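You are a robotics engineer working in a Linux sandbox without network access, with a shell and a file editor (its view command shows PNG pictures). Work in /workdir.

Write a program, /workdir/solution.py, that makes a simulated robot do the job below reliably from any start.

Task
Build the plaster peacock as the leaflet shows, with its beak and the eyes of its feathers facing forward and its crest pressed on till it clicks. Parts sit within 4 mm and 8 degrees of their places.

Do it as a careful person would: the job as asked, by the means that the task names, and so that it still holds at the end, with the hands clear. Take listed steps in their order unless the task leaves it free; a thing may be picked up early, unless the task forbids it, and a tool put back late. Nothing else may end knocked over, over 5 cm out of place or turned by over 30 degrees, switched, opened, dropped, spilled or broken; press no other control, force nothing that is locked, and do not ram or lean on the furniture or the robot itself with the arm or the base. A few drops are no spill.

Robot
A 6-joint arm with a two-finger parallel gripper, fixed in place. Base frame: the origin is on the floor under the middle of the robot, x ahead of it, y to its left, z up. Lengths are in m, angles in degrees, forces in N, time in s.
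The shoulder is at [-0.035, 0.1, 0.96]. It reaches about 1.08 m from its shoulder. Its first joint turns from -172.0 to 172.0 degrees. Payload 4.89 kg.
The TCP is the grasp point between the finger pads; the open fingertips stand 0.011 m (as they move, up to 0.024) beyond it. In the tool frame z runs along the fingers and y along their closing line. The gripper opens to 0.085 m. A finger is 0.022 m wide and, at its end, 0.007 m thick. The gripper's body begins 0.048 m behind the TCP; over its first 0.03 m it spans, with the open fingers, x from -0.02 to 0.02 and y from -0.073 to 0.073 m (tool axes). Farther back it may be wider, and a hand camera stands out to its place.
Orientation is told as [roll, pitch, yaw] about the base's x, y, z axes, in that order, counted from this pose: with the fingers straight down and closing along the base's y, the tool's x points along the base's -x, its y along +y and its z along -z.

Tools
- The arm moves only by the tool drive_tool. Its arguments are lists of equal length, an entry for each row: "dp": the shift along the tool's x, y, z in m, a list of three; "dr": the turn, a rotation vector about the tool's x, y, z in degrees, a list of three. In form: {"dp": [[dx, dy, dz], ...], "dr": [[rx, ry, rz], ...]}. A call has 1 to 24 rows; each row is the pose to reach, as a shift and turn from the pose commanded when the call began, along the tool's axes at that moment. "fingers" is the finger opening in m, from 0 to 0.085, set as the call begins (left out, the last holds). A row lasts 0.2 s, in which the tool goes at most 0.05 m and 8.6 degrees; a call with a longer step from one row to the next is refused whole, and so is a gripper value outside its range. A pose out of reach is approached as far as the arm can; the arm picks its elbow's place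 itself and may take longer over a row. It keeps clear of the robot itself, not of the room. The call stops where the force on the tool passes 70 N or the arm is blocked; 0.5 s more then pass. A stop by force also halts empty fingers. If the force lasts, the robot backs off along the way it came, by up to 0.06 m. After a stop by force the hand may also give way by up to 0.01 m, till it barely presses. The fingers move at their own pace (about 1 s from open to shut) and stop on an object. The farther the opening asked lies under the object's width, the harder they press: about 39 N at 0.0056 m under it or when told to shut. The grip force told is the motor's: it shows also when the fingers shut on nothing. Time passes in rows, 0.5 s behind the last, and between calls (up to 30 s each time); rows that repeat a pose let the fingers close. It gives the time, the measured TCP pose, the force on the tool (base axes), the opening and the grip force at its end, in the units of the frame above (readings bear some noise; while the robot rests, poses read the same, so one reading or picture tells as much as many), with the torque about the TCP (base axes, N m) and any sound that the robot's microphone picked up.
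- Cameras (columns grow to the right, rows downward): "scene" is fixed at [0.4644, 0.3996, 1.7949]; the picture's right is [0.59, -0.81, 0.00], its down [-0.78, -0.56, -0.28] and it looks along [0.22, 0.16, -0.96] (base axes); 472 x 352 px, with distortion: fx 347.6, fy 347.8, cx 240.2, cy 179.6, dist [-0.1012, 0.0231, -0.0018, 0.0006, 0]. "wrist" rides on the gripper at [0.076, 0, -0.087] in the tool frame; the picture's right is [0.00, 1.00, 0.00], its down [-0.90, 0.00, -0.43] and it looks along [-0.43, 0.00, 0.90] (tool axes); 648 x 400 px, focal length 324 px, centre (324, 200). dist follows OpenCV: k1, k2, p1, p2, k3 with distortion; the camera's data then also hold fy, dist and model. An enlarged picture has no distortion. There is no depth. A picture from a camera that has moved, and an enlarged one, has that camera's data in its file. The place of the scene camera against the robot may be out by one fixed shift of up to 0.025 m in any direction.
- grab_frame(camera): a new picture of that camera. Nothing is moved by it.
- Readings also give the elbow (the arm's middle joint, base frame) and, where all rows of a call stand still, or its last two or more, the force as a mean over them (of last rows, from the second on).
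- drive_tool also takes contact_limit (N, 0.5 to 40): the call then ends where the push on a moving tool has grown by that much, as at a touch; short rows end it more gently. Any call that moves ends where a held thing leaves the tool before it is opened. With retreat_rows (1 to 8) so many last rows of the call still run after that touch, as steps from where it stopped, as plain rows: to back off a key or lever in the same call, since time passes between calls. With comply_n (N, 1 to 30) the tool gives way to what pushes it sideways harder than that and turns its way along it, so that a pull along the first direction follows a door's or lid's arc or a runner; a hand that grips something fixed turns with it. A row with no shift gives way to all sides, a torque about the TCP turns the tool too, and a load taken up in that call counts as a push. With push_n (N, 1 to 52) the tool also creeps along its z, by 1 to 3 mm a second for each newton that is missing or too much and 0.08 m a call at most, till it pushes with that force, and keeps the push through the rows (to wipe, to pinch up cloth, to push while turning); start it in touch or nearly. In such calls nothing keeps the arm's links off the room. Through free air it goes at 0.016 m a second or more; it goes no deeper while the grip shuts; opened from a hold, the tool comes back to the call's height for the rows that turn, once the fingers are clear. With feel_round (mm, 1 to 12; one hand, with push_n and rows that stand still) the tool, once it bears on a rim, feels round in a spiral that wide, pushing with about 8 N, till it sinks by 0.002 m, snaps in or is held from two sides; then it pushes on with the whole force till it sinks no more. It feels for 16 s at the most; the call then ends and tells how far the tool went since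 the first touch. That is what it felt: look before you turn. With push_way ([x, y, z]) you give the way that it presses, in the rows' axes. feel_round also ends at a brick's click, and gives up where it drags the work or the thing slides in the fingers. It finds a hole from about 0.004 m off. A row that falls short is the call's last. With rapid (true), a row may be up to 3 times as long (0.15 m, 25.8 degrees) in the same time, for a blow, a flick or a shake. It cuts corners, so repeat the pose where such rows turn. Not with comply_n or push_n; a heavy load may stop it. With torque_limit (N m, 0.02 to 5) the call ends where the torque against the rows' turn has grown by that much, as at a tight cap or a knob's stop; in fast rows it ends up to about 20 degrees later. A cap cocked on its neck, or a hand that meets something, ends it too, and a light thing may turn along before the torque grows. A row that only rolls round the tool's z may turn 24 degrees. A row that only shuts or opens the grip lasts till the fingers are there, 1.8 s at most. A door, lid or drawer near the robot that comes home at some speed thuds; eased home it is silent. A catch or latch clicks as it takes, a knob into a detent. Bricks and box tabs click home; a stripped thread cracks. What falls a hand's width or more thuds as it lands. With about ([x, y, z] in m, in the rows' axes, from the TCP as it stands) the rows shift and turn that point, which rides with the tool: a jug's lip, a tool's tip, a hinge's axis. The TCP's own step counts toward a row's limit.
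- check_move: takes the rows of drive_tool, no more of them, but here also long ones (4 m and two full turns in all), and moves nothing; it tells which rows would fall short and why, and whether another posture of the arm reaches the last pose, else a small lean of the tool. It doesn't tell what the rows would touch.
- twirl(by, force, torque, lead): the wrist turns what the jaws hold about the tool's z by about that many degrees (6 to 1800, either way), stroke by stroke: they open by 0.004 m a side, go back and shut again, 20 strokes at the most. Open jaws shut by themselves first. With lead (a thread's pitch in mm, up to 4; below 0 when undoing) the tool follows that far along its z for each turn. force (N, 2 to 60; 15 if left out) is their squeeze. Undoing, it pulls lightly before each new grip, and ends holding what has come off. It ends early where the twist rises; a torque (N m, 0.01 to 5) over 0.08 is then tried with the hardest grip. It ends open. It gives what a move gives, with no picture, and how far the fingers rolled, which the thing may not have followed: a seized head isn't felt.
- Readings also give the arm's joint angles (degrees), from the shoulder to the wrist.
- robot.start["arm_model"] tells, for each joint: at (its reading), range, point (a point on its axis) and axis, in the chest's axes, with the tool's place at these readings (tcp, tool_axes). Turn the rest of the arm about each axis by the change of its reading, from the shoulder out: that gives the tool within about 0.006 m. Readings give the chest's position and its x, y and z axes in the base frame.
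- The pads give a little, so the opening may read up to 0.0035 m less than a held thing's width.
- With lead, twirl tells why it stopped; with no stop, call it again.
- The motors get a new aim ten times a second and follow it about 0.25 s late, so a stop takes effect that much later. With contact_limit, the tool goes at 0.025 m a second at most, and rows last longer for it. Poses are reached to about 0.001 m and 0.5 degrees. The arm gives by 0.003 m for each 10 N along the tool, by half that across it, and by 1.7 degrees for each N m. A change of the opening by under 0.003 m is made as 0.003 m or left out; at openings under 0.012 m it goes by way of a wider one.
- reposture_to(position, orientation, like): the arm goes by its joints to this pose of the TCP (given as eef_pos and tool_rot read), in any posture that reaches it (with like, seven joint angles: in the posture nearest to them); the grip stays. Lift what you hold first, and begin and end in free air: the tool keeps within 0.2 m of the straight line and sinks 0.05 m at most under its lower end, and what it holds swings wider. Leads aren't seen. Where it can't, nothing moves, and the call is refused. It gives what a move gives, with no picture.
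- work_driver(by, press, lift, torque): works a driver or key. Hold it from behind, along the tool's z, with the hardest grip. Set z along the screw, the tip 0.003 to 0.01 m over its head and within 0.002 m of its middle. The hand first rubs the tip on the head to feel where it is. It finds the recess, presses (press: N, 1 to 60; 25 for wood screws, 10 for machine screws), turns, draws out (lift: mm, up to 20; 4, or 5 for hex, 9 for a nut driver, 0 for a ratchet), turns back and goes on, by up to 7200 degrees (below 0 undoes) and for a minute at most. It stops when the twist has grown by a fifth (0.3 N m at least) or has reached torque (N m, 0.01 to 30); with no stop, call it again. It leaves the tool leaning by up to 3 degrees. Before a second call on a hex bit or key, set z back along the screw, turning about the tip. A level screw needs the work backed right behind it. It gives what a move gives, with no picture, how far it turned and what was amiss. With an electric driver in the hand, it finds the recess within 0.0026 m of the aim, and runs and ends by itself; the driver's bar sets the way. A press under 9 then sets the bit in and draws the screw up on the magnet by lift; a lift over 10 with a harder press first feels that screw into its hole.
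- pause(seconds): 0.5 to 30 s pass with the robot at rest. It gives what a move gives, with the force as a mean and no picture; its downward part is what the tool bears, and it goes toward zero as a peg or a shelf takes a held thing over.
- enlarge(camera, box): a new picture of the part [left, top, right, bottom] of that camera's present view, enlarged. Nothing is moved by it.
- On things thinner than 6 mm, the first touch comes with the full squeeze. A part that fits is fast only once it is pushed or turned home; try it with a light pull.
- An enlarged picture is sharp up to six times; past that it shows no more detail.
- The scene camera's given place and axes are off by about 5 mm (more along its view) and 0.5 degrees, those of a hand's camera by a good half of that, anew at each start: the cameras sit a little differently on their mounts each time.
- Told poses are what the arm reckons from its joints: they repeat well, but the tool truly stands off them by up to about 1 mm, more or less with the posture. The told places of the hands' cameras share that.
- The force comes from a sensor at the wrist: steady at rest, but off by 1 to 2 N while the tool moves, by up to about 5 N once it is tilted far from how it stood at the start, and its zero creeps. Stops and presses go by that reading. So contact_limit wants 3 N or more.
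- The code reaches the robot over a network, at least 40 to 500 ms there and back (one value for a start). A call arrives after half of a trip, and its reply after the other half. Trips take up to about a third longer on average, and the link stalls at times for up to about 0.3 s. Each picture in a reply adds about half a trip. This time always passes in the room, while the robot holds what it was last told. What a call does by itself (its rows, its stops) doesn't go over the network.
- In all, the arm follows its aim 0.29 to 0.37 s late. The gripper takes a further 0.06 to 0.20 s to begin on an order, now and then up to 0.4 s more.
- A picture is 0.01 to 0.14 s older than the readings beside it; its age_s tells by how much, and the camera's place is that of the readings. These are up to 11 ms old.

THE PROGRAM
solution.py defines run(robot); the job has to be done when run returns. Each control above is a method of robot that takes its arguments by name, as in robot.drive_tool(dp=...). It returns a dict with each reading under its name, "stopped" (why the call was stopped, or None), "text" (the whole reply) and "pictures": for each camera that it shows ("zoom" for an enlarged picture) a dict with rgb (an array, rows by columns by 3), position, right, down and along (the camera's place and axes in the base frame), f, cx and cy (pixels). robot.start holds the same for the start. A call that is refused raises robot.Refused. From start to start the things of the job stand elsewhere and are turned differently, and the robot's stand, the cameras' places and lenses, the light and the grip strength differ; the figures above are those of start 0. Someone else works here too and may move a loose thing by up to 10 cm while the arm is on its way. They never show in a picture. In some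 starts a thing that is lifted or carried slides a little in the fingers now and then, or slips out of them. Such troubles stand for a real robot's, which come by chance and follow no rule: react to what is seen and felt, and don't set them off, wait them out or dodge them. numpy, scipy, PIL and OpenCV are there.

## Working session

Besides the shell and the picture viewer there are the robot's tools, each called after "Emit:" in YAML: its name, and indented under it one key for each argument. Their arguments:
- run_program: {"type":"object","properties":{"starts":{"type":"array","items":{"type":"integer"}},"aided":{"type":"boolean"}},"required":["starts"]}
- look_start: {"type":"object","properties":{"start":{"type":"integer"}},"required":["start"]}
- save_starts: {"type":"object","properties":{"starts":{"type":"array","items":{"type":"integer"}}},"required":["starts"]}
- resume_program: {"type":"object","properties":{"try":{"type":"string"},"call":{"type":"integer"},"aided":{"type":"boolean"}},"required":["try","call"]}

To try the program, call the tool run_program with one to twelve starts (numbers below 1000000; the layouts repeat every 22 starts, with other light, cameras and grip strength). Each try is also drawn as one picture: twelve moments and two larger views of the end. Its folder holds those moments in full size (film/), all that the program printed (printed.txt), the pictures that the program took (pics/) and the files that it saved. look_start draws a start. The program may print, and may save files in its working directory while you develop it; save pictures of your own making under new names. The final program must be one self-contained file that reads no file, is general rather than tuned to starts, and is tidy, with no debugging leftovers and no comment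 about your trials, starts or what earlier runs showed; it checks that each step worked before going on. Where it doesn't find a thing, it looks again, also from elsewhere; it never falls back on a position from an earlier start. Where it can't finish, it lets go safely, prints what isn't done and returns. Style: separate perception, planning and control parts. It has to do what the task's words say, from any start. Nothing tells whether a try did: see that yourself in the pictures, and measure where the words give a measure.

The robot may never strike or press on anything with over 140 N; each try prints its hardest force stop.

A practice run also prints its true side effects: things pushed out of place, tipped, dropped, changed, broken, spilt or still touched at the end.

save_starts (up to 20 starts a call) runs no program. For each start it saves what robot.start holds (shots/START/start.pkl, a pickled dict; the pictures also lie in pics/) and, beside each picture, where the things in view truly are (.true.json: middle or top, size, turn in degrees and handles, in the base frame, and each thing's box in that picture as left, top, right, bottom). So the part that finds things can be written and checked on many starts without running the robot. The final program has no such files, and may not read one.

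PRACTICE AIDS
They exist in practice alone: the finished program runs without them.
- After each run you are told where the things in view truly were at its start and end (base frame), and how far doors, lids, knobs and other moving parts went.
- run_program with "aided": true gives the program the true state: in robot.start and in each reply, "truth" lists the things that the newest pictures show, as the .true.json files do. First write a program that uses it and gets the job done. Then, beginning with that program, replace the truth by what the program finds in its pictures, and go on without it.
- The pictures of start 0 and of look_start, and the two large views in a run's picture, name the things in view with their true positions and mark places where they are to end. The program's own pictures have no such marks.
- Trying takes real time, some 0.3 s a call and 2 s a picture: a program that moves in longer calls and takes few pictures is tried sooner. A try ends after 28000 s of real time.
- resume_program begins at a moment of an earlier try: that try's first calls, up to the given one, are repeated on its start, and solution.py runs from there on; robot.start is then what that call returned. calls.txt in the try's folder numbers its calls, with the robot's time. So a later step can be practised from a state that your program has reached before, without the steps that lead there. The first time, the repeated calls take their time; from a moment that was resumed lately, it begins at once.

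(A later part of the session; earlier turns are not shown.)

```bash
cd /workdir && cat src/a_geometry.py src/b_kit.py src/c1_fit.py
```

```text
"""Builds the plaster peacock: feathers from the outside in, then body, neck and crest.

Lengths are in metres and angles in degrees; a pose is a 4 x 4 matrix.
Parts of the program: geometry, the kit, perception, planning, control, the job.
"""
import contextlib
import copy
import functools
import itertools
import math
import re
from collections import namedtuple

import cv2
import numpy as np
from scipy.optimize import least_squares
from scipy.sparse import coo_matrix
from scipy.sparse.csgraph import dijkstra
from scipy.spatial import ConvexHull, cKDTree
from scipy.spatial.transform import Rotation

MM = 0.001
UP = np.array([0.0, 0.0, 1.0])


class Trouble(Exception):
    """A step did not work; the job may try it again."""


class NoWay(Trouble):
    """There is no way to a pose."""


# ============================================================================
# Geometry
# ============================================================================

def rigid(rotation=None, position=(0, 0, 0)):
    pose = np.eye(4)
    if rotation is not None:
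        pose[:3, :3] = rotation
    pose[:3, 3] = position
    return pose


def shift(x=0.0, y=0.0, z=0.0):
    return rigid(position=(x, y, z))


def turn(axis, degrees):
    """A turn about the axis 'x', 'y' or 'z'."""
    i, j = {"x": (1, 2), "y": (2, 0), "z": (0, 1)}[axis]
    c, s = math.cos(math.radians(degrees)), math.sin(math.radians(degrees))
    pose = np.eye(4)
    pose[i, i], pose[i, j], pose[j, i], pose[j, j] = c, -s, s, c
    return pose


def standing(x, y, z, yaw):
    return shift(x, y, z) @ turn("z", yaw)


def twist(step):
    """The pose of a shift step[:3] and a rotation vector step[3:]."""
    return rigid(cv2.Rodrigues(np.radians(np.array(step[3:], float)))[0], step[:3])


def untwist(pose):
    return np.r_[pose[:3, 3], Rotation.from_matrix(pose[:3, :3]).as_rotvec(degrees=True)]


def inverse(pose):
    return rigid(pose[:3, :3].T, -pose[:3, :3].T @ pose[:3, 3])


def moved(pose, points):
    return np.asarray(points) @ pose[:3, :3].T + pose[:3, 3]


def unit(vectors):
    return vectors / np.linalg.norm(vectors, axis=-1, keepdims=True)


def gap(a, b):
    """Distance and angle between two poses."""
    step = untwist(inverse(a) @ b)
    return np.linalg.norm(step[:3]), np.linalg.norm(step[3:])


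def between(a, b, share):
    return a @ twist(untwist(inverse(a) @ b) * share)


def heading(vector):
    return np.degrees(np.arctan2(vector[1], vector[0]))


def lean(vector):
    """Angle of a unit vector from straight up."""
    return np.degrees(np.arccos(np.clip(vector[2], -1, 1)))


def onto(a, b):
    """The shortest turn that takes the direction a to the direction b."""
    return rigid(Rotation.align_vectors([b], [a])[0].as_matrix())


def thinned(points, spacing):
    return points[np.sort(np.unique(np.floor(points / spacing), axis=0, return_index=True)[1])]


def box_corners(low, high):
    return np.array(list(itertools.product(*zip(low, high))), float)


def ring(rx, ry, z, y=0.0, count=24, power=2.0):
    """Points of a level ellipse (or a squarer oval) about the z axis."""
    a = np.linspace(0, 2 * np.pi, count, endpoint=False)
    c, s = np.cos(a), np.sin(a)
    scale = (abs(c) ** power + abs(s) ** power) ** (-1 / power)
    return np.c_[rx * c * scale, y + ry * s * scale, np.full(count, z)]


def ovoid(radii, centre, low, high, count=32):
    """Points of an ellipsoid that is cut off flat at two heights."""
    ends = np.arcsin(np.clip((np.array([low, high]) - centre[2]) / radii[2], -0.995, 0.995))
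    return np.vstack([ring(radii[0] * np.cos(a), radii[1] * np.cos(a), radii[2] * np.sin(a), count=count)
                      for a in np.linspace(*ends, count // 2 - 2)]) + centre


def slab(outline, front, back):
    """An outline in x and z, drawn out along y."""
    return np.array([(x, y, z) for x, z in np.asarray(outline)[:, :2] for y in (front, back)])


class Piece:
    """A convex solid of one paint, given by points in millimetres.

    `traced` says that its outline is looked for in pictures, and `slack` how rough that outline is.
    """

    def __init__(self, paint, points, traced=True, slack=0.0):
        hull = ConvexHull(np.asarray(points) * MM)
        self.paint, self.traced, self.slack = paint, traced, slack
        self.points, self.triangles = hull.points[hull.vertices], hull.points[hull.simplices]
        self.planes = hull.equations[np.unique(hull.equations.round(7), axis=0, return_index=True)[1]]
        self.centre = (self.points.min(0) + self.points.max(0)) / 2
        self.radius = np.linalg.norm(self.points - self.centre, axis=1).max()
        gaps = abs(self.planes[:, :3] @ self.centre + self.planes[:, 3])
        self.across, self.thickness = self.planes[gaps.argmin(), :3], 2 * gaps.min()
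        self.printed = self.thickness < 0.2 * MM

    def surface(self, spacing):
        """Points that lie at most about `spacing` apart all over the solid."""
        a, b, c = self.triangles.transpose(1, 0, 2)
        areas = np.linalg.norm(np.cross(b - a, c - a), axis=1) / 2
        count, chance = int(8 * areas.sum() / spacing ** 2) + 1, np.random.default_rng(0)
        picks = self.triangles[chance.choice(len(areas), count, p=areas / areas.sum())]
        return (picks * chance.dirichlet((1, 1, 1), count)[:, :, None]).sum(1)

    def edge_on(self, eye):
        """Whether it is flat and seen from the side."""
        limit = 0.15 if self.printed else 0.3
        return self.thickness < 0.2 * self.radius and abs(self.across @ unit(eye - self.centre)) < limit

    def ray_depths(self, origin, rays):
        """How far each unit ray runs till it enters the solid; infinite where it misses."""
        depths = np.full(len(rays), np.inf)
        to_centre = self.centre - origin
        near = np.flatnonzero(to_centre @ to_centre - (rays @ to_centre) ** 2 < self.radius ** 2)
        if len(near):
            rate = rays[near] @ self.planes[:, :3].T
            at = -(self.planes[:, :3] @ origin + self.planes[:, 3]) / np.where(rate == 0, 1e-12, rate)
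            enters = np.where(rate < 0, at, -np.inf).max(1)
            leaves = np.where(rate >= 0, at, np.inf).min(1)
            depths[near] = np.where((enters < leaves) & (enters > 0), enters, np.inf)
        return depths


# ============================================================================
# The kit and the hand: shapes in millimetres, the front toward -y and z up
# ============================================================================

# Where the pads can close on a thing: the middle, the closing line, the spots (tool x
# and z) where the middle may lie on the pads, and how much worse it is than the best way.
Pinch = namedtuple("Pinch", "middle line spots cost")


class Kind:
    """The shape of a thing, the paint that it is known by, and the ways to pinch it.

    `foot` is its height over the table when it stands, `sides` point down when it lies, `pegged` says
    that it ends in a peg, and `turned` that it is the same all round.
    """

    def __init__(self, name, paint, pieces, pinches=(), sides=(), spacing=3 * MM, foot=0.0, pegged=False, turned=False):
        self.name, self.paint, self.pieces, self.pinches = name, paint, pieces, pinches
        self.spacing, self.foot, self.pegged, self.turned = spacing, foot, pegged, turned
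        self.points = np.vstack([piece.points for piece in pieces])
        self.corners = box_corners(self.points.min(0), self.points.max(0))
        self.centre = self.corners.mean(0)
        self.radius = np.linalg.norm(self.points - self.centre, axis=1).max()
        self.rests = [shift(z=foot)] + [self.laid(onto(unit(np.array(side)), -UP) @ shift(*-self.centre), 0.0)
                                        for side in sides]

    def skin(self):
        surfaces = [piece.surface(self.spacing) for piece in self.pieces]
        return thinned(np.vstack([self.points] + surfaces), self.spacing)

    def painted_centre(self):
        return np.vstack([piece.surface(self.spacing) for piece in self.pieces if piece.paint == self.paint]).mean(0)

    def painted_area(self):
        """The area that its paint covers in a picture, as a mean over all sides."""
        return ConvexHull(np.vstack([piece.points for piece in self.pieces if piece.paint == self.paint])).area / 4

    def laid(self, pose, level):
        """The pose raised or lowered till the thing touches a table."""
        return shift(z=level - moved(pose, self.points)[:, 2].min()) @ pose

    def spun(self, pose):
        """The poses that look the same as this one."""
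        return [pose @ turn("z", angle) for angle in range(0, 360, 15)] if self.turned else [pose]


class Thing:
    """Something on the table or in the hand; `seat` tells where it is plugged in, if it is."""

    def __init__(self, kind, pose):
        self.kind, self.pose, self.seat = kind, pose, None

    @property
    def middle(self):
        return moved(self.pose, self.kind.centre)

    def home(self):
        """The pose at the bottom of its seat."""
        return min(self.kind.spun(self.seat.pose), key=lambda pose: gap(pose, self.pose)[1])

    def window(self, margin=10 * MM):
        """The corners of a box round it."""
        return moved(self.pose, box_corners(self.kind.corners[0] - margin, self.kind.corners[-1] + margin))

    def __str__(self):
        return f"{self.kind.paint} feather" if self.kind.name == "feather" else self.kind.name


FAN = shift(0, 42 * MM, 34 * MM)
FAN_RADIUS, SOCKET_STEP = 62, 20
SOCKET_DEPTH, BLOCK_DEPTH = 24 * MM, 20 * MM
BLOCK_SOCKETS = [shift(x * MM, 0, 10 * MM) for x in (-90, -30, 30, 90)]


def make_plinth():
    def arc(radius, low, high, count):
        angles = np.radians(np.linspace(low, high, count))
        return np.c_[radius * np.cos(angles), 34 + radius * np.sin(angles)]

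    foot = np.r_[arc(FAN_RADIUS, 0, 22.5, 7), [(FAN_RADIUS, 23)]]
    pieces = [Piece("teal", np.r_[slab(arc(FAN_RADIUS, 22.5, 157.5, 37), 32, 52),
                                  slab(arc(FAN_RADIUS - 1, 22.5, 157.5, 37), 31, 53)]),
              Piece("teal", slab(np.r_[foot, foot * (-1, 1)], 31, 53), traced=False),
              Piece("white", np.vstack([ring(rx, ry, z, count=48, power=3) for rx, ry, z in
                                        ((105, 78, 0), (105.2, 78.2, 13), (100.2, 73, 23))]), slack=1.7 * MM),
              Piece("white", box_corners((-5, -23, 23), (5, -1, 33)), traced=False)]
    mouth = slab([(-4.3, FAN_RADIUS - 0.11), (0, FAN_RADIUS + 0.05), (4.3, FAN_RADIUS - 0.11)], -4.3, 4.3)
    for k in range(-3, 4):
        pieces.append(Piece("dark", moved(shift(0, 42, 34) @ turn("y", k * SOCKET_STEP), mouth)))
    for x, z in arc(54, 10, 170, 17):
        pieces.append(Piece("stud", slab(ring(2.75, 2.75, 0, z, 12) + (x, 0, 0), 30.6, 30.7)))
    pinches = [Pinch((0, 42, 80), (0, 1, 0), [(0, 0)], 0), Pinch((0, -12, 29), (1, 0, 0), [(0, 21), (6, 21.5)], 1),
               Pinch((0, -12, 31), (1, 0, 0), [(3, 21.5), (-3, 21.5)], 2)]
    return Kind("plinth", "teal", pieces, pinches, spacing=5 * MM)


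def make_feather(paint):
    half = [(4.5, 30), (17.5, 74), (19.1, 82), (20.4, 90), (20.15, 98), (17.7, 108), (11.7, 116), (3.6, 120)]
    rim = [(side * x, z) for x, z in half for side in (-1, 1)]
    face = [(side * (x - 0.8), z - 0.8 * (z > 100)) for x, z in half for side in (-1, 1)]
    pieces = [Piece(paint, np.r_[slab(rim, -3.2, 3.2), slab(face, -4, 4)]),
              Piece(paint, box_corners((-4, -4, 0), (4, 4, 30)))]
    for shade, rx, rz, z, y in (("white", 14.5, 18, 94.7, -4.4), ("teal", 11.4, 14.4, 93.6, -4.5),
                                ("dark", 6.3, 7.7, 92.6, -4.65)):
        pieces.append(Piece(shade, slab(ring(rx, rz, 0, z), y - 0.02, y)))
    pinches = [Pinch((0, 0, 94), (0, 1, 0), [(0, 0), (0, 12)], 0),
               Pinch((0, 0, 93), (1, 0, 0), [(0, 20), (9.3, 20.3), (-9.3, 20.3)], 2)]
    pinches += [Pinch((0, 0, 17), line, [(0, 22)], 4) for line in ((1, 0, 0), (0, 1, 0))]
    sides = [(0, 1, 0), (0, -1, -0.008), (1, 0, -0.184), (-1, 0, -0.184)]
    return Kind("feather", paint, pieces, pinches, sides, foot=10 * MM, pegged=True)


def make_body():
    pieces = [Piece("blue", ovoid((24.7, 36.7, 27.35), (0, 0, 20.2), 0, 43)),
              Piece("dark", box_corners((-5.37, -16.37, 43), (5.37, -5.63, 43.03))),
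              Piece("dark", box_corners((-5.4, -11.4, -0.03), (5.4, 11.4, 0)))]
    for side, (x, y, z, ry, rz) in itertools.product((-1, 1), (
            (19.5, -0.4, 32.4, 19.3, 5.75), (21.8, 3.4, 26.3, 18.4, 5.5), (22.1, 7.8, 19.9, 16.4, 5))):
        pieces.append(Piece("green", ovoid((3.4, ry, rz), (side * x, y, z), 0, 43, 16), traced=False))
    pinches = [Pinch((0, 0, 22), (turn("z", yaw) @ turn("y", roll))[:3, 0], [(0, 10)], np.hypot(yaw, roll) / 15)
               for yaw in (0, -15, 15) for roll in (0, -15, 15)]
    pinches.append(Pinch((0, 0, 21), (0, 1, 0), [(0, 6)], 3))
    return Kind("body", "blue", pieces, pinches, [(0, 0.001, 1), (1, 0, 0.44), (-1, 0, 0.44)])


def make_neck():
    rings = [ring(r, r, z, y, 16) for z, r, y in ((17.6, 9.25, 0), (26, 10.6, -0.2), (36, 9.55, -3.1),
                                                  (46, 8.05, -3), (56, 7.1, -0.45), (68, 6.75, 2.3))]
    pieces = [Piece("blue", np.r_[lower, upper]) for lower, upper in zip(rings, rings[1:])]
    pieces += [Piece("blue", ovoid((8.85, 11.35, 9.5), (0, -0.95, 74.2), 0, 81.2, 24)),
               Piece("white", box_corners((-4.9, -4.9, 0), (4.9, 4.9, 17.6))),
               Piece("white", np.vstack([ring(r, r, z, count=12) for r, z in ((3, 81.2), (3, 87.5), (2, 88.5))])),
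               Piece("yellow", np.r_[slab(ring(3.75, 3.75, 0, 73.3, 12), -11, -11),
                                     slab(ring(0.5, 0.5, 0, 70.8, 6), -22.5, -22.5)])]
    pinches = [Pinch((0, -1, 74), (1, 0, 0), [(0, 4), (0, 14)], 0)]
    pinches += [Pinch((0, -2.5, z), turn("z", roll)[:3, 0], [(0, 15.5), (5, 17.5), (-5, 17.5)], 1)
                for z in (31, 40) for roll in (0, 34, 79, 101, 146)]
    sides = [(side * x, y, z) for x, y, z in ((0.98, -0.195, 0.027), (0.556, 0.831, 0.008)) for side in (1, -1)]
    return Kind("neck", "blue", pieces, pinches, sides, pegged=True)


def make_crest():
    pieces = [Piece("gold", np.r_[ring(6.9, 6.9, 0), ring(6.9, 6.9, 7.7)]),
              Piece("gold", np.r_[ring(6.9, 6.9, 7.7), ring(8.95, 8.95, 16), ring(7.1, 7.1, 19)], slack=0.4 * MM),
              Piece("dark", np.r_[ring(3.2, 3.2, -0.03, count=12), ring(3.2, 3.2, 0, count=12)])]
    pinches = [Pinch((0, 0, 14), (1, 0, 0), [(0, 13), (0, 17), (7, 20), (-7, 20)], 0),
               Pinch((0, 0, 16), (1, 0, 0), [(3.5, 20.5), (-3.5, 20.5)], 1.5),
               Pinch((0, 0, 3), (1, 0, 0), [(0, 20)], 3)]
    return Kind("crest", "gold", pieces, pinches, [(0, 1, -0.127), (0, 0.001, 1)], turned=True)


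def make_block():
    pieces = [Piece("wood", box_corners((-120, -35, 29.9), (120, 35, 30)), slack=MM),
< truncated lines 336-370 >
...ng its own z."""

    def __init__(self, host, place, depth):
        self.host, self.place, self.depth = host, place, depth

    @property
    def pose(self):
        return self.host.pose @ self.place


def block_seats(things):
    return [Seat(block, socket @ turn("z", yaw), BLOCK_DEPTH) for block in things if block.kind is BLOCK
            for socket in BLOCK_SOCKETS for yaw in (0, 90, 180, 270)]


WIDEST = 85 * MM
CAMERA = rigid((turn("y", -25.52) @ turn("z", 90))[:3, :3], (76 * MM, 0, -87 * MM))


def fingertip(opening):
    """How far the fingertips stand beyond the TCP."""
    return 24 * MM - 0.93 * (57 * MM - math.sqrt((57 * MM) ** 2 - (opening / 2 - 5 * MM) ** 2))


@functools.lru_cache(maxsize=None)
def hand_boxes(opening):
    """The low and high corners of boxes round the hand in the tool frame, the two pads first."""
    half, tip = opening / 2 / MM, fingertip(opening) / MM
    fingers = [((-11, half, tip - 38), (11, half + 8, tip)),
               ((-14, half + 4, tip - 46), (14, half + 16, tip - 22)),
               ((-20, half + 2, tip - 72), (20, min(half + 35, 75), tip - 42))]
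    boxes = [box for (x0, y0, z0), (x1, y1, z1) in fingers
             for box in (((x0, y0, z0), (x1, y1, z1)), ((x0, -y1, z0), (x1, -y0, z1)))]
    boxes += [((-20, -73, -82), (20, 73, -47)), ((-38, -46, -142), (38, 46, -64)), ((-65, -25, -136), (-37, 25, -84)),
              ((57, -23, -111), (106, 23, -64)), ((30, -23, -126), (70, 23, -90)), ((-47, -47, -200), (47, 47, -142))]
    return np.array(boxes).transpose(1, 0, 2) * MM


@functools.lru_cache(maxsize=None)
def hand_kind(opening):
    """The parts of the hand that its camera can see."""
    low, high = hand_boxes(opening)[:, :8] / MM
    return Kind("hand", "hand", [Piece("hand", box_corners(a, b)) for a, b in zip(low, high)])


# ============================================================================
# Perception: pictures, paints, and fitting a model's edges to a picture
# ============================================================================

# Hue, its tolerance and the least saturation of the coloured paints.
HUES = {"blue": (222, 22, 0.33), "green": (113, 41, 0.33), "teal": (177, 24, 0.28), "pink": (336, 20, 0.3),
        "purple": (277, 36, 0.2), "yellow": (47, 16, 0.64), "gold": (44, 24, 0.6)}


def ramp(value, middle, width):
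    return np.clip((value - middle) / width + 0.5, 0, 1)


def likeness(paint, hsv):
    """How much colours look like a paint: 0 to 1, or a relative brightness for the plain paints."""
    hue, saturation, value = hsv[..., 0], hsv[..., 1], hsv[..., 2]
    if paint == "dark":
        return -np.log(value + 0.06)
    if paint == "wood":
        return 2.5 * np.log(value + 0.06)
    if paint == "stud":
        return saturation * np.cos(np.radians(hue - 25))
    if paint == "white":
        return 0.6 * np.log(value + 0.06) - 3.5 * np.minimum(saturation, 0.45)
    middle, tolerance, least = HUES[paint]
    like = ramp(-abs((hue - middle + 180) % 360 - 180), -tolerance, 10) * ramp(saturation, least, 0.14)
    like *= ramp(value, 0.07, 0.04)
    if paint == "yellow":
        like = np.maximum(like, ramp(-abs(hue - 60), -15, 6) * ramp(saturation, 0.45, 0.1) * ramp(value, 0.15, 0.1))
    if paint in ("gold", "yellow"):
        glint = ramp(value, 0.8, 0.08) * ramp(-abs(hue - 58), -13, 6) * ramp(saturation, 0.2, 0.1)
        like = np.maximum(like, glint)
    if paint == "gold":
        like = np.maximum(like, ramp(value, 0.82, 0.06) * ramp(-saturation, -0.22, 0.1))
    return like


def shows_paint(paint, hsv):
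    if paint == "white":
        return (hsv[..., 1] < 0.27) & (hsv[..., 2] > 0.22)
    return likeness(paint, hsv) > (1.2 if paint == "dark" else 0.5)


def told_camera(data):
    axes = np.array([data["right"], data["down"], data["along"]]).T
    return rigid(Rotation.from_matrix(axes).as_matrix(), data["position"])


class Picture:
    """An undistorted picture with its camera; columns and rows count from the picture's corner."""

    def __init__(self, data, told, correction=np.eye(4), hand=None):
        self.told, self.camera = told, told @ correction
        self.f, self.centre = data["f"], np.array([data["cx"], data["cy"]])
        self.rgb = cv2.GaussianBlur(np.asarray(data["rgb"], np.float32) / 255, (0, 0), 0.7)
        self.size = np.array(self.rgb.shape[1::-1])
        self.hand, self.load = [hand] if hand else [], {}

    def with_hand(self, things):
        """The things and the hand; what it held is put where it was when the picture was taken."""
        return [self.load.get(thing, thing) for thing in things] + self.hand

    def project(self, points, camera=None):
        local = moved(inverse(self.camera if camera is None else camera), points)
        return self.centre + self.f * local[..., :2] / np.maximum(local[..., 2:], 0.01)

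    def rays(self, pixels):
        flat = (pixels - self.centre) / self.f
        return unit(np.concatenate([flat, np.ones(flat.shape[:-1] + (1,))], -1)) @ self.camera[:3, :3].T

    def on_level(self, pixels, height):
        """Where the pixels' rays meet a level plane."""
        rays = self.rays(pixels)
        return self.camera[:3, 3] + rays * (height - self.camera[2, 3]) / np.minimum(rays[..., 2:], -1e-3)

    def shows(self, pixels, border=0):
        return ((pixels >= border) & (pixels < self.size - border)).all(-1)

    def pixels_per_metre(self, point):
        return self.f / np.linalg.norm(point - self.camera[:3, 3])

    def colours(self, pixels):
        at = (pixels - 0.5).astype(np.float32)
        return cv2.remap(self.rgb, at[..., 0], at[..., 1], cv2.INTER_LINEAR, borderMode=cv2.BORDER_REPLICATE)

    def mask(self, paint):
        """Where a coloured paint shows without glare."""
        hsv = cv2.cvtColor(self.rgb, cv2.COLOR_RGB2HSV)
        return shows_paint(paint, hsv) & (hsv[..., 1] > (0.45 if paint == "gold" else 0.1))

    def first_hits(self, pixels, things):
        """For each pixel the depth, the thing and the paint that it should show."""
        rays = self.rays(pixels)
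        depths = np.full(len(rays), np.inf)
        owners, paints = np.full(len(rays), None), np.full(len(rays), "", "U8")
        for thing in things:
            back = inverse(thing.pose)
            origin, local = moved(back, self.camera[:3, 3]), rays @ back[:3, :3].T
            for piece in thing.kind.pieces:
                here = piece.ray_depths(origin, local)
                nearer = here < depths
                depths[nearer], owners[nearer], paints[nearer] = here[nearer], thing, piece.paint
        return depths, owners, paints


class Edges:
    """The edges that a thing should show in a picture, and where they are found within `reach` metres."""

    def __init__(self, thing, picture, others, reach):
        self.picture, self.height = picture, thing.kind.corners[-1, 2]
        self.scale = picture.pixels_per_metre(thing.middle)
        self._predict(thing, others, reach)
        self.found, self.seen = self.pixels.copy(), np.zeros(len(self.pixels), bool)
        if len(self.pixels):
            self._search(np.maximum(reach * self.scale + self.slacks, 2.5))

    def _predict(self, thing, others, reach):
        picture, rows = self.picture, []
        self.across, sideways = np.zeros(3), np.zeros(2)
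        spacing = max(3.0, thing.kind.radius * self.scale / 28)
        eye = moved(inverse(thing.pose), picture.camera[:3, 3])
        for piece in thing.kind.pieces:
            if not piece.traced or (piece.printed and (piece.radius < reach or piece.edge_on(eye))):
                continue
            flat = picture.project(moved(thing.pose, piece.points))
            order = cv2.convexHull(flat.astype(np.float32), returnPoints=False).ravel()
            a, b = order, np.roll(order, -1)
            lengths = np.linalg.norm(flat[b] - flat[a], axis=1) + 1e-9
            ends = np.cumsum(lengths)
            count = int(np.clip(ends[-1] / spacing, 4, 400))
            along = (np.arange(count) + 0.5) * ends[-1] / count
            side = np.searchsorted(ends, along)
            share = 1 - (ends[side] - along)[:, None] / lengths[side, None]
            normals = ((flat[b] - flat[a])[side] / lengths[side, None])[:, ::-1] * [1, -1]
            row = (piece.points[a[side]] * (1 - share) + piece.points[b[side]] * share, normals,
                   np.full(count, piece.paint, "U8"), np.full(count, piece.slack))
            if piece.edge_on(eye):  # The rounded ends of a blade fade into glare.
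                faces = picture.project(moved(thing.pose, [piece.centre, piece.centre + piece.across * MM]))
                self.across, sideways = thing.pose[:3, :3] @ piece.across, unit(faces[1] - faces[0])
                row = [column[abs(normals @ sideways) > 0.97] for column in row]
            rows.append(row)
        points, normals, paints, slacks = (np.concatenate(column) for column in zip(*rows))
        world = moved(thing.pose, points)
        pixels = picture.project(world)
        own = np.linalg.norm(world - picture.camera[:3, 3], axis=1)
        probes = np.concatenate([pixels + normals * offset for offset in (-0.8, 0.8, 3.0, 2.5 * MM * self.scale)])
        things = [thing] + picture.with_hand(other for other in others if other is not thing)
        depths, owners, met = (column.reshape(4, -1) for column in picture.first_hits(probes, things))
        in_front = (owners != thing) & (depths < own - 3 * MM)
        covered = in_front[1] | in_front[2] | (in_front[3] & (met[3] != "hand"))
        keep = (picture.shows(pixels, 4) & (owners[0] == thing) & (met[0] == paints) & ~covered
                & (met[1] != paints) & (met[2] != paints))
        self.points, self.normals, self.paints = points[keep], normals[keep], paints[keep]
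        self.pixels, self.slacks, self.places = pixels[keep], slacks[keep] * self.scale, world[keep]
        self.flanks = abs(self.normals @ sideways) > 0.7

    def _search(self, reaches):
        offsets = np.arange(-np.ceil(reaches.max()) - 3, np.ceil(reaches.max()) + 3.1, 0.5)
        line = self.pixels[:, None] + offsets[None, :, None] * self.normals[:, None]
        sideways = self.normals[:, None, ::-1] * [1, -1]
        profile = np.mean([self.picture.colours(line + k * sideways) for k in (-1, 0, 1)], axis=0)
        hsv = cv2.cvtColor(profile, cv2.COLOR_RGB2HSV)
        like = np.zeros(profile.shape[:2])
        for paint in set(self.paints):
            like[self.paints == paint] = likeness(paint, hsv[self.paints == paint])
        inner = offsets[3:-3]
        fall = like[:, :-6] - like[:, 6:]
        slope = np.linalg.norm(profile[:, 2:-4] - profile[:, 4:-2], axis=2)
        contrast = np.linalg.norm(profile[:, :-6] - profile[:, 6:], axis=2)
        fall[(abs(inner) > reaches[:, None] + 2) | (contrast < 0.05)] = 0
        score = np.clip(fall, 0, 1) * np.sqrt(slope) * np.exp(-0.5 * (inner / reaches[:, None]) ** 2)
        best = score.argmax(1)
        near = abs(inner - inner[best, None]) < 1.1
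        best = np.where(near, slope, 0).argmax(1)
        near = abs(inner - inner[best, None]) < 1.1
        weights = near * (slope + 1e-6) ** 2
        self.found = self.pixels + self.normals * ((weights @ inner) / weights.sum(1))[:, None]
        self.seen = np.where(near, fall, 0).max(1) > 0.35

    def misses(self, pose, camera=None):
        """By how many pixels the model at this pose misses each edge that was found.

        The flanks of a blade that is seen edge-on tell only of shifts across it.
        """
        shifts = moved(pose, self.points) - self.places
        shifts[self.flanks] = np.outer(shifts[self.flanks] @ self.across, self.across)
        return ((self.picture.project(self.places + shifts, camera) - self.found) * self.normals).sum(1)[self.seen]

    def residuals(self, pose, camera, reach, swells=(0.0,)):
        """Weighted misses; by `swells`, from its foot to its top, the thing looks bigger than its model."""
        swell = np.interp(self.points[self.seen, 2], np.linspace(0, self.height, len(swells)), swells)
        noise = np.hypot(0.4, 0.1 * MM * self.scale) + 3 * self.slacks[self.seen]
        width = np.maximum(1.5 * noise, reach * self.scale / 3)
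        misses = self.misses(pose, camera) + swell * self.scale
        softened = np.sign(misses) * width * np.sqrt(np.log1p((misses / width) ** 2))
        return softened / noise / np.sqrt(max(1.0, len(misses) / 40))

    def counts(self, pose):
        """The numbers of a Match."""
        matched = abs(self.misses(pose)) < np.hypot(1.0, 0.45 * MM * self.scale) + self.slacks[self.seen]
        return matched.sum(), len(self.points), (matched & (self.points[self.seen, 2] < 0.1 * MM)).sum()


class Match(namedtuple("Match", "found expected at_foot")):
    """How many edge points were found where the model expects them, and how many of these lie at its lower end."""

    @property
    def share(self):
        return self.found / max(self.expected, 20)

    @property
    def evidence(self):
        return 2 * self.found - self.expected


def fit(thing, pictures, others, spread, reaches=(4 * MM, 2 * MM, 1 * MM, 0.6 * MM), pivot=None):
    """Moves the thing to where the pictures show it; tells how many of its edges agree with them.

    `spread` tells how far it may be off along and about the axes of the `pivot` frame.
    """
    start, step = thing.pose, np.zeros(10)
    pivot = start if pivot is None else pivot
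    rest = inverse(pivot) @ start
    for reach in reaches:
        edges = [Edges(thing, picture, others, reach) for picture in pictures]

        def residuals(x):
            pose = pivot @ twist(x[:6] * spread) @ rest
            return np.concatenate([x] + [e.residuals(pose, None, reach, x[6:] * 0.2 * MM) for e in edges])

        step = least_squares(residuals, step, max_nfev=12, xtol=1e-4, ftol=1e-4).x
        thing.pose = pivot @ twist(step[:6] * spread) @ rest
    return Match(*np.sum([e.counts(thing.pose) for e in edges], axis=0))


def calibrate(plinth, pictures, others):
    """Finds the hand camera's error on its mount from pictures of the plinth; returns the correction."""
    spread = np.array([20 * MM, 20 * MM, 10 * MM, 0.05, 0.05, 5, 3 * MM, 3 * MM, 4 * MM, 0.4, 0.4, 0.4])
    start, step = plinth.pose, np.zeros(12)
    for reach in np.array([24, 18, 12, 8, 5, 3, 2, 1, 1]) * MM:
        edges = [Edges(plinth, picture, others, reach) for picture in pictures]

        def residuals(x):
            pose, correction = start @ twist((x * spread)[:6]), twist((x * spread)[6:])
            return np.concatenate([3 * x] + [e.residuals(pose, e.picture.told @ correction, max(reach, 2 * MM))
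                                             for e in edges])

        step = least_squares(residuals, step, max_nfev=15).x
        plinth.pose, correction = start @ twist((step * spread)[:6]), twist((step * spread)[6:])
        for picture in pictures:
            picture.camera = picture.told @ correction
    return correction
```

```bash
cd /workdir && python dev/mk.py dev/debug.py && python -c "import ast;ast.parse(open('solution.py').read())" && cat src/c2_world.py src/c3_find.py
```

```text
# ============================================================================
# Perception: what is known of the table and the things on it
# ============================================================================

class Table:
    """Maps of the table's top: its outline, and where it is bare or bears known things."""

    CELL, REACH = 4 * MM, 1.4

    def __init__(self):
        self.outline = self.usable = np.zeros((int(2 * self.REACH / self.CELL),) * 2, bool)

    @property
    def inside(self):
        """For each cell the distance to the table's edge."""
        return cv2.distanceTransform(self.outline.astype(np.uint8), cv2.DIST_L2, 3) * self.CELL

    def places(self):
        along = (np.arange(len(self.usable)) + 0.5) * self.CELL - self.REACH
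        return np.stack(np.meshgrid(along, along, indexing="ij"), -1)

    def cells(self, points):
        index = np.clip(((points[..., :2] + self.REACH) / self.CELL).astype(int), 0, len(self.usable) - 1)
        return index[..., 0], index[..., 1]

    def look_up(self, layer, points):
        return layer[self.cells(points)]

    def room(self, things):
        """For each cell the distance to the table's edge or to the nearest of the things."""
        free = self.usable.astype(np.uint8)
        for thing in things:
            outline = np.column_stack(self.cells(moved(thing.pose, thing.kind.points))[::-1]).astype(np.int32)
            cv2.fillConvexPoly(free, cv2.convexHull(outline), 0)
        return cv2.distanceTransform(free, cv2.DIST_L2, cv2.DIST_MASK_PRECISE) * self.CELL


class World:
    """The things that have been found, the table, and the height of its top."""

    def __init__(self):
        self.things, self.table, self.level = [], Table(), None

    def all_of(self, kind):
        return [thing for thing in self.things if thing.kind is kind]

    def one_of(self, kind):
        return next(iter(self.all_of(kind)), None)

    def without(self, *left_out):
        return [thing for thing in self.things if thing not in left_out]

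    def riders(self, host):
        """The things that are plugged into a host, and those on them."""
        direct = [thing for thing in self.things if thing.seat and thing.seat.host is host]
        return direct + [rider for thing in direct for rider in self.riders(thing)]

    def put(self, thing, pose):
        """Gives a thing a new pose, and takes what is plugged into it along."""
        for rider in self.riders(thing):
            rider.pose = pose @ inverse(thing.pose) @ rider.pose
        thing.pose = pose

    def stands(self, thing):
        """Whether a thing is upright on the table."""
        return lean(thing.pose[:3, 2]) < 5 and abs(thing.pose[2, 3] - self.level - thing.kind.foot) < 6 * MM

    def built_in(self, thing):
        return bool(thing.seat) and (thing.seat.host.kind is PLINTH or self.built_in(thing.seat.host))

    def vacant(self, pose, mover=None):
        return not any(thing.seat and np.linalg.norm(thing.pose[:3, 3] - pose[:3, 3]) < 8 * MM
                       for thing in self.without(mover))

    def open_places(self, step):
        return [place for place in step.places
                if not any(thing.seat and thing.seat.place is place for thing in self.things)]

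    def open_steps(self):
        return [step for step in STEPS if self.open_places(step)]

    def spares(self, step):
        """The parts for a step that are not in their places; only those on the plinth, if there are such."""
        spares = [thing for thing in self.all_of(step.kind)
                  if not (thing.seat and any(thing.seat.place is place for place in step.places))]
        return [thing for thing in spares if self.built_in(thing)] or spares


# ============================================================================
# Perception: finding things in pictures
# ============================================================================

Blob = namedtuple("Blob", "pixel area")


def silhouettes(picture, things, paints=None):
    """Where the things should show, with a narrow border; with `paints` only these pieces and the printed leaflet."""
    mask = np.zeros(picture.size[::-1], np.uint8)
    for thing in picture.with_hand(things):
        border = min(int(6 * MM * picture.pixels_per_metre(thing.middle)) + 2, 24)
        for piece in thing.kind.pieces:
            points = moved(thing.pose, piece.points)
            ahead = moved(inverse(picture.camera), points)[:, 2].mean() > 0.01
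            if ahead and (paints is None or piece.paint in paints or thing.kind is LEAFLET):
                outline = cv2.convexHull(picture.project(points).astype(np.int32))
                cv2.fillConvexPoly(mask, outline, 1)
                cv2.polylines(mask, [outline], True, 1, border)
    return mask > 0


def strange_blobs(picture, paint, things):
    """Patches of a paint that none of the things accounts for, the largest first."""
    mask = (picture.mask(paint) & ~silhouettes(picture, things, HUES)).astype(np.uint8)
    mask = cv2.morphologyEx(mask, cv2.MORPH_OPEN, np.ones((2, 2), np.uint8), anchor=(0, 0))
    _, _, stats, centres = cv2.connectedComponentsWithStats(mask)
    blobs = [Blob(centre + 1.5, area) for centre, area in zip(centres[1:], stats[1:, cv2.CC_STAT_AREA]) if area > 11]
    return sorted(blobs, key=lambda blob: -blob.area)


def sightings(picture, kind, world):
    """Points over the table where a patch of paint could be a thing of this kind, the likeliest first."""
    found = []
    for blob in strange_blobs(picture, kind.paint, world.things):
        point = picture.on_level(blob.pixel, world.level + kind.painted_centre[2] / 2)
        share = blob.area / picture.pixels_per_metre(point) ** 2 / kind.painted_area
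        if 0.2 < share < 4 and world.table.look_up(world.table.outline, point) and picture.shows(blob.pixel, 8):
            found.append((abs(math.log(share)), point))
    return [point for _, point in sorted(found, key=lambda pair: pair[0])]


class Patch:
    """A coarse grid of pixels round a point, for comparing guesses at a thing with what the picture shows."""

    def __init__(self, picture, kind, point, others):
        self.picture, self.kind = picture, kind
        middle, half = picture.project(point), 1.25 * kind.radius * picture.pixels_per_metre(point)
        grid = np.linspace(-half, half, 44)
        pixels = middle + np.stack(np.meshgrid(grid, grid), -1).reshape(-1, 2)
        pixels = pixels[picture.shows(pixels)]
        self.pixels, self.depths = pixels, picture.first_hits(pixels, picture.with_hand(others))[0]
        hsv = cv2.cvtColor(picture.colours(pixels[None]), cv2.COLOR_RGB2HSV)[0]
        self.seen = {piece.paint: shows_paint(piece.paint, hsv) for piece in kind.pieces}
        cells, free = tuple(pixels.astype(int).T[::-1]), ~silhouettes(picture, others, HUES)
        painted = np.any([picture.mask(paint) for paint in self.seen if paint in HUES], axis=0)
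        painted = cv2.morphologyEx(painted.astype(np.uint8), cv2.MORPH_CLOSE, np.ones((5, 5), np.uint8))
        labels = cv2.connectedComponents(painted * free)[1][cells] * picture.mask(kind.paint)[cells]
        votes = np.bincount(labels, (labels > 0) / (np.sum((pixels - middle) ** 2, axis=1) / half ** 2 + 0.03), 2)
        self.free, self.own = free[cells], labels == max(votes.argmax(), 1)

    def paints(self, pose):
        depths, _, paints = self.picture.first_hits(self.pixels, [Thing(self.kind, pose)])
        return np.where(depths < self.depths, paints, "")

    def centres(self, pose):
        """The middles of the paint as the thing at this pose would show it and as the picture has it, or None."""
        drawn = (self.paints(pose) == self.kind.paint) & self.free
        return [self.pixels[mask].mean(0) for mask in (drawn, self.own)] if drawn.any() and self.own.any() else None

    def centred(self, pose):
        """The pose shifted on its level till its paint lies where the picture has it."""
        centres = self.centres(pose)
        if not centres:
            return pose
        here, there = self.picture.on_level(np.array(centres), moved(pose, self.kind.painted_centre)[2])
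        return rigid(position=there - here) @ pose

    def counts(self, pose):
        """In how many pixels the thing at this pose shows as the picture has it, and of how many."""
        paints = self.paints(pose)
        plain = (paints != "") & (paints != self.kind.paint) & ~self.seen[self.kind.paint]
        exact = np.any([(paints == paint) & seen for paint, seen in self.seen.items()], axis=0)
        return exact.sum() + 0.6 * (plain & ~exact).sum(), ((paints != "") | self.own).sum()


Guess = namedtuple("Guess", "agreement match thing method")


class Search:
    """Tries guesses at a thing that shows round a point in one or more pictures."""

    def __init__(self, kind, pictures, point, others):
        self.kind, self.pictures, self.others, self.tried = kind, pictures, others, []
        self.patches = [Patch(picture, kind, point, others) for picture in pictures]

    def agreement(self, pose):
        good, count = np.sum([patch.counts(pose) for patch in self.patches], axis=0)
        return good / max(count, 1)

    def centred(self, pose):
        """The pose shifted in space till its paint lies where all pictures have it."""
        middle, sights = moved(pose, self.kind.painted_centre), []
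        for patch in self.patches:
            if centres := patch.centres(pose):
                sights.append((patch.picture, patch.picture.project(middle) + centres[1] - centres[0]))
        return rigid(position=meeting_point(sights, middle) - middle) @ pose

    def likeliest(self, poses, count):
        """The poses that agree best, each unlike the others."""
        chosen = []
        for pose in sorted(poses, key=self.agreement, reverse=True):
            if len(chosen) < count and all(gap(pose, other)[1] > 40 for other in chosen):
                chosen.append(pose)
        return chosen

    def climb(self, pose):
        """Turns a pose by ever smaller steps toward the best agreement."""
        middle = rigid(position=self.kind.painted_centre)
        for angle, axis in itertools.product((14, 9, 5), "xyz"):
            turned = [self.centred(pose @ middle @ turn(axis, side * angle) @ inverse(middle)) for side in (-1, 1)]
            pose = max([pose] + turned, key=self.agreement)
        return pose

    def refine(self, pose, method, doubt=0.0):
        thing = Thing(self.kind, pose)
        match = method(thing, self.pictures, self.others)
        self.tried.append(Guess(self.agreement(thing.pose) - doubt, match, thing, method))

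    def best(self):
        most = max(20, *(guess.match.expected for guess in self.tried))
        return max(self.tried, key=lambda guess: guess.agreement + guess.match.evidence / most / 3)

    def verdict(self):
        """The best guess and its score from 0 to 1; a feather that is only seen edge-on may face either way."""
        agreement, match, thing, _ = self.best()
        facing = max(abs(unit(picture.camera[:3, 3] - thing.middle) @ thing.pose[:3, 1]) for picture in self.pictures)
        return thing, 0.0 if self.kind.name == "feather" and facing < 0.2 else (agreement + match.share) / 2


def meeting_point(sights, guess):
    """Where the rays of pixels, each given with its picture, come nearest to each other; the guess fills gaps."""
    weights, total = 0.002 * np.eye(3), 0.002 * guess
    for picture, pixel in sights:
        ray = picture.rays(pixel)
        across = np.eye(3) - np.outer(ray, ray)
        weights, total = weights + across, total + across @ picture.camera[:3, 3]
    return np.linalg.solve(weights, total)


def on_table(thing, pictures, others, reaches=(6 * MM, 3 * MM, 1.5 * MM, 1 * MM), spread=8 * MM):
    """Fits a thing that rests on something level."""
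    upright = thing.kind.turned and abs(thing.pose[2, 2]) > 0.9
    spreads = (spread, spread, 0.4 * MM, 0.3, 0.3, 0.01 if upright else min(8, 70 * spread / thing.kind.radius))
    return fit(thing, pictures, others, spreads, reaches, rigid(position=thing.middle))


def in_block(feather, pictures, others):
    """Fits a feather in a drying block, whose sockets are wide enough for it to lean."""
    spread = (0.7 * MM, 0.7 * MM, 0.4 * MM, 3, 3, 3)
    return fit(feather, pictures, others, spread, pivot=feather.pose @ shift(z=BLOCK_DEPTH / 2))


def in_space(thing, pictures, others):
    """Fits a thing that may lie in any way."""
    spread = (5 * MM, 5 * MM, 5 * MM, 10, 10, 0.01 if thing.kind.turned else 15)
    return fit(thing, pictures, others, spread, np.array([6, 3, 1.5, 1]) * MM, thing.pose @ shift(*thing.kind.centre))


def resting_poses(patch, point, level):
    """Guesses at a thing that rests at a level and shows round a point."""
    kind, picture = patch.kind, patch.picture
    for rest in kind.rests:
        for yaw in range(0, 15 if kind.turned and abs(rest[2, 2]) > 0.9 else 360, 15):
            pose = standing(0, 0, level, yaw) @ rest
            centre = moved(pose, kind.painted_centre)
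            yield patch.centred(rigid(position=picture.on_level(picture.project(point), centre[2]) - centre) @ pose)


def leaning_poses(patch, point, others):
    """Guesses at a feather that leans in one of the blocks and shows round a point."""
    kind, picture, waist = patch.kind, patch.picture, shift(z=BLOCK_DEPTH / 2)
    for seat in block_seats(others if kind.name == "feather" else []):
        middle = moved(seat.pose, kind.painted_centre)
        if math.dist(*picture.project([middle, point])) < 35 * MM * picture.pixels_per_metre(middle):
            for across, along in itertools.product((-8, 0, 8), repeat=2):
                if across or along:
                    yield seat.pose @ waist @ turn("x", across) @ turn("y", along) @ inverse(waist)


def recognise(kind, picture, point, level, others):
    """The thing of this kind that shows round a point, resting at a level or in a block, and its score."""
    search = Search(kind, [picture], point, others)
    for pose in search.likeliest(resting_poses(search.patches[0], point, level), 5):
        search.refine(pose, on_table)
    for pose in search.likeliest(leaning_poses(search.patches[0], point, others), 2):
        search.refine(pose, in_block, 0.03)
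    _, _, thing, method = search.best()
    reverse = kind.laid(thing.pose @ turn("z", 180), moved(thing.pose, kind.points)[:, 2].min())
    search.refine(reverse, method, 0.03 * (method is in_block))
    return search.verdict()


def recognise_fallen(kind, pictures, point, others):
    """The thing of this kind that shows near a point in several pictures, however it lies, and its score."""
    for _ in range(3):
        patches = [Patch(picture, kind, point, others) for picture in pictures]
        point = meeting_point([(patch.picture, patch.pixels[patch.own].mean(0))
                               for patch in patches if patch.own.any()], point)
    search, middle = Search(kind, pictures, point, others), rigid(position=kind.painted_centre)
    turns = [(turn("z", yaw) @ rest)[:3, :3] for rest in kind.rests for yaw in range(0, 360, 20)]
    turns += list(Rotation.random(100 if kind.turned else 500, random_state=0).as_matrix())
    for pose in search.likeliest([search.centred(rigid(axes, point) @ inverse(middle)) for axes in turns], 6):
        search.refine(search.climb(pose), in_space)
    best = search.best().thing.pose
    for axis in "xyz":
        search.refine(search.centred(best @ middle @ turn(axis, 180) @ inverse(middle)), in_space)
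    return search.verdict()


def find_plinth(pictures):
    """The plinth, from pictures taken at several places; None if it is in fewer than two of them."""
    marks = [(blob, picture) for picture in pictures for blob in strange_blobs(picture, PLINTH.paint, [])[:3]]
    pairs = sorted(itertools.combinations(marks, 2), key=lambda pair: -min(blob.area for blob, _ in pair))
    for (blob, picture), (other_blob, other) in pairs:
        if other is picture:
            continue
        rays = np.c_[picture.rays(blob.pixel), -other.rays(other_blob.pixel)]
        base = other.camera[:3, 3] - picture.camera[:3, 3]
        depths = np.linalg.lstsq(rays, base, rcond=None)[0]
        share = blob.area * (depths[0] / picture.f) ** 2 / PLINTH.painted_area
        if np.linalg.norm(rays @ depths - base) > 20 * MM or depths.min() < 0.1 or not 0.25 < share < 3:
            continue
        point = picture.camera[:3, 3] + rays[:, 0] * depths[0]
        plinth, _ = recognise(PLINTH, picture, point, point[2] - PLINTH.painted_centre[2], [])
        spread = (20 * MM, 20 * MM, 20 * MM, 0.01, 0.01, 8)
        fit(plinth, pictures, [], spread, np.array([16, 12, 8, 5, 3]) * MM)
        if Search(PLINTH, [picture], point, []).agreement(plinth.pose) > 0.6:
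            return plinth
    return None


def map_table(world, pictures):
    """Learns the table's colour round the plinth and marks where its top is; returns each picture's bare pixels."""
    table = world.table
    places = np.dstack([table.places(), np.full(table.usable.shape, world.level)])
    around = abs(np.linalg.norm(places - world.one_of(PLINTH).pose[:3, 3], axis=-1) - 0.17) < 0.04
    seen, bare, masks = np.zeros_like(around), np.zeros_like(around), []
    for picture in pictures:
        pixels = picture.project(places)
        cells = tuple(np.clip(pixels, 0, picture.size - 1).astype(int).transpose(2, 0, 1)[::-1])
        visible = picture.shows(pixels) & ~silhouettes(picture, world.things)[cells]
        hsv = cv2.cvtColor(picture.rgb, cv2.COLOR_RGB2HSV)
        samples = hsv[cells][visible & around]
        if len(samples) > 200:
            hue, saturation, _ = np.median(samples[samples[:, 1] >= np.median(samples[:, 1])], axis=0)
        masks.append((abs(hsv[..., 0] - hue) < 16) & (hsv[..., 1] > 0.62 * saturation))
        seen, bare = seen | visible, bare | (visible & masks[-1][cells])
    speck = np.ones((4, 4), np.uint8)
    _, labels = cv2.connectedComponents(cv2.morphologyEx(bare.astype(np.uint8), cv2.MORPH_OPEN, speck))
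    top = np.isin(labels, labels[around & (labels > 0)])
    outline = np.zeros(top.shape, np.uint8)
    cv2.fillConvexPoly(outline, cv2.convexHull(np.argwhere(top)[:, ::-1].astype(np.int32)), 1)
    table.outline = outline > 0
    table.usable = table.outline & (cv2.morphologyEx((seen & ~bare).astype(np.uint8), cv2.MORPH_OPEN, speck) == 0)
    return masks


def find_leaflet(world, pictures, bare_masks):
    """The leaflet, by the edges of its board against the bare table; None if there are none such."""
    table, corners = world.table, LEAFLET.pieces[0].points
    width, up = corners[:, 0].max(), unit(corners[corners[:, 2].argmax()] * (0, 1, 1))
    rim = [((x, 0, 0), up) for x in np.linspace(-0.95, 0.95, 20) * width]
    rim += [(up * along + (side * width, 0, 0), (-side, 0, 0)) for along in np.linspace(0.02, 0.16, 8) for side in (-1, 1)]
    points, inward = (np.array(column, float) for column in zip(*rim))
    probes = np.stack([points + 13 * MM * inward, points - 13 * MM * inward])
    edge = cv2.morphologyEx(table.usable.astype(np.uint8), cv2.MORPH_GRADIENT, np.ones((3, 3), np.uint8)) > 0
    edge[1::2] = edge[:, 1::2] = False
    feet = np.c_[table.places()[edge], np.full(edge.sum(), world.level)]
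    open_masks = [~silhouettes(picture, world.things) for picture in pictures]
    best, best_pose = 0.0, None
    for yaw in range(0, 360, 3):
        places = feet[table.look_up(table.outline, feet + moved(turn("z", yaw), (0, 0.06, 0)))]
        scores = np.zeros(len(places))
        for picture, bare, clear in zip(pictures, bare_masks, open_masks):
            pixels = picture.project(places[:, None, None] + moved(turn("z", yaw), probes))
            columns, rows = np.moveaxis(np.clip(pixels, 0, picture.size - 1).astype(int), -1, 0)
            valid, is_bare = (picture.shows(pixels) & clear[rows, columns]).all(1), bare[rows, columns]
            scores += (valid & ~is_bare[:, 0] & is_bare[:, 1]).mean(1) - (valid & is_bare[:, 0]).mean(1)
        if scores.max(initial=0) > best:
            best, best_pose = scores.max(), standing(*places[scores.argmax()], yaw)
    if best < 0.6:
        return None
    leaflet = Thing(LEAFLET, best_pose)
    on_table(leaflet, pictures, world.things, np.array([16, 10, 6]) * MM)
    return leaflet


def seat_in_blocks(world, pictures, held=None):
    """Seats the standing feathers in their drying blocks, which are looked for under them where need be."""
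    for feather in [thing for thing in world.without(held) if thing.kind.name == "feather" and thing.pose[2, 2] > 0.9]:
        if world.built_in(feather):
            continue
        if not block_seat(world, feather):
            tried = []
            for socket, yaw in itertools.product(BLOCK_SOCKETS, (0, 90)):
                block = Thing(BLOCK, feather.pose @ turn("z", yaw) @ inverse(socket))
                share = on_table(block, pictures, world.things, np.array([14, 8, 4, 3]) * MM).share
                holds = np.linalg.norm((block.pose @ socket - feather.pose)[:3, 3]) < 10 * MM
                tried.append((share * holds, block))
            share, block = max(tried, key=lambda pair: pair[0])
            if share > 0.55:
                overlapped = [old for old in world.all_of(BLOCK) if gap(old.pose, block.pose)[0] < 0.12]
                world.things = world.without(*overlapped) + [block]
        feather.seat = block_seat(world, feather)
        if feather.seat and lean(feather.pose[:3, 2]) < 1.5:
            feather.pose = feather.seat.pose


def block_seat(world, feather):
    near = [seat for seat in block_seats(world.things) if gap(seat.pose, feather.pose)[0] < 10 * MM]
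    return min(near, key=lambda seat: gap(seat.pose, feather.pose)[1], default=None)


def fit_seated(thing, pictures, others, guesses):
    """Fits a thing in its seat, which it may not have reached the bottom of; the likeliest guess comes first."""
    tilt, results = 0.6 if thing.kind is BODY else 2, []
    spread = (0.7 * MM, 0.7 * MM, 2 * MM, tilt, tilt, 0.01 if thing.kind.turned else 2)
    reaches = np.array([4, 2, 1, 0.6] if thing.kind.name == "feather" else [2, 1.2, 0.6]) * MM
    for guess in guesses:
        thing.pose = guess
        match = fit(thing, pictures, others, spread, reaches, thing.pose @ shift(z=thing.seat.depth * 0.7))
        results.append((match, thing.pose))
        if match.share > 0.85:
            break
    match, thing.pose = max(results, key=lambda result: result[0].evidence)
    return match


def paint_past_peg(feather, picture, others):
    """How much of a short stretch beyond a feather's peg still shows its paint, as where the peg is really longer."""
    outline = picture.project(moved(feather.pose, feather.kind.points))
    end, middle = picture.project([feather.pose[:3, 3], feather.middle])
    onward, scale = unit(end - middle), picture.pixels_per_metre(feather.pose[:3, 3])
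    pixels = end + np.outer(((outline - end) @ onward).max() + np.linspace(2, 6, 9) * MM * scale, onward)
    strange = picture.first_hits(pixels, picture.with_hand(others))[2] != feather.kind.paint
    hsv = cv2.cvtColor(picture.colours(pixels[None]), cv2.COLOR_RGB2HSV)[0]
    return (shows_paint(feather.kind.paint, hsv) & strange & picture.shows(pixels)).mean()


def fit_held(thing, pivot, picture, others, known=False, firm=False):
    """Fits a thing between the pads, where it may have slid or swung.

    `known` says that it has been measured there before, and `firm` that its depth is known by touch.
    """
    start, results = thing.pose, []
    spread = np.array([2 * MM, 0.5 * MM, (0.2 if firm else 1.5) * MM, 1, 3, 0.01 if thing.kind.turned else 1])
    guesses = itertools.product((0,) if firm else (0, 6, 12, 18), (0, -5, 5, -10, 10, -17, 17, -25, 25))
    guesses = [(0.1 * bool(slide or swing) + slide / 150 + abs(swing) / 100, slide, swing, 1) for slide, swing in guesses]
    for doubt, slide, swing, freedom in sorted(guesses + [(-0.06, 0, 0, 0.25)] * known):
        thing.pose = pivot @ turn("y", swing) @ shift(z=slide * MM) @ inverse(pivot) @ start
        match = fit(thing, [picture], others, spread * freedom, np.array([6, 3, 1.5, 0.8, 0.6]) * MM, pivot)
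        tip = thing.kind.name == "feather" and (match.at_foot >= 2) - 1.6 * paint_past_peg(thing, picture, others)
        results.append((match.share + 0.5 * tip - doubt, match, thing.pose))
        if freedom == 1 and match.share + 0.2 * tip > 0.9:
            break
    _, match, thing.pose = max(results, key=lambda result: result[0])
    return match
```

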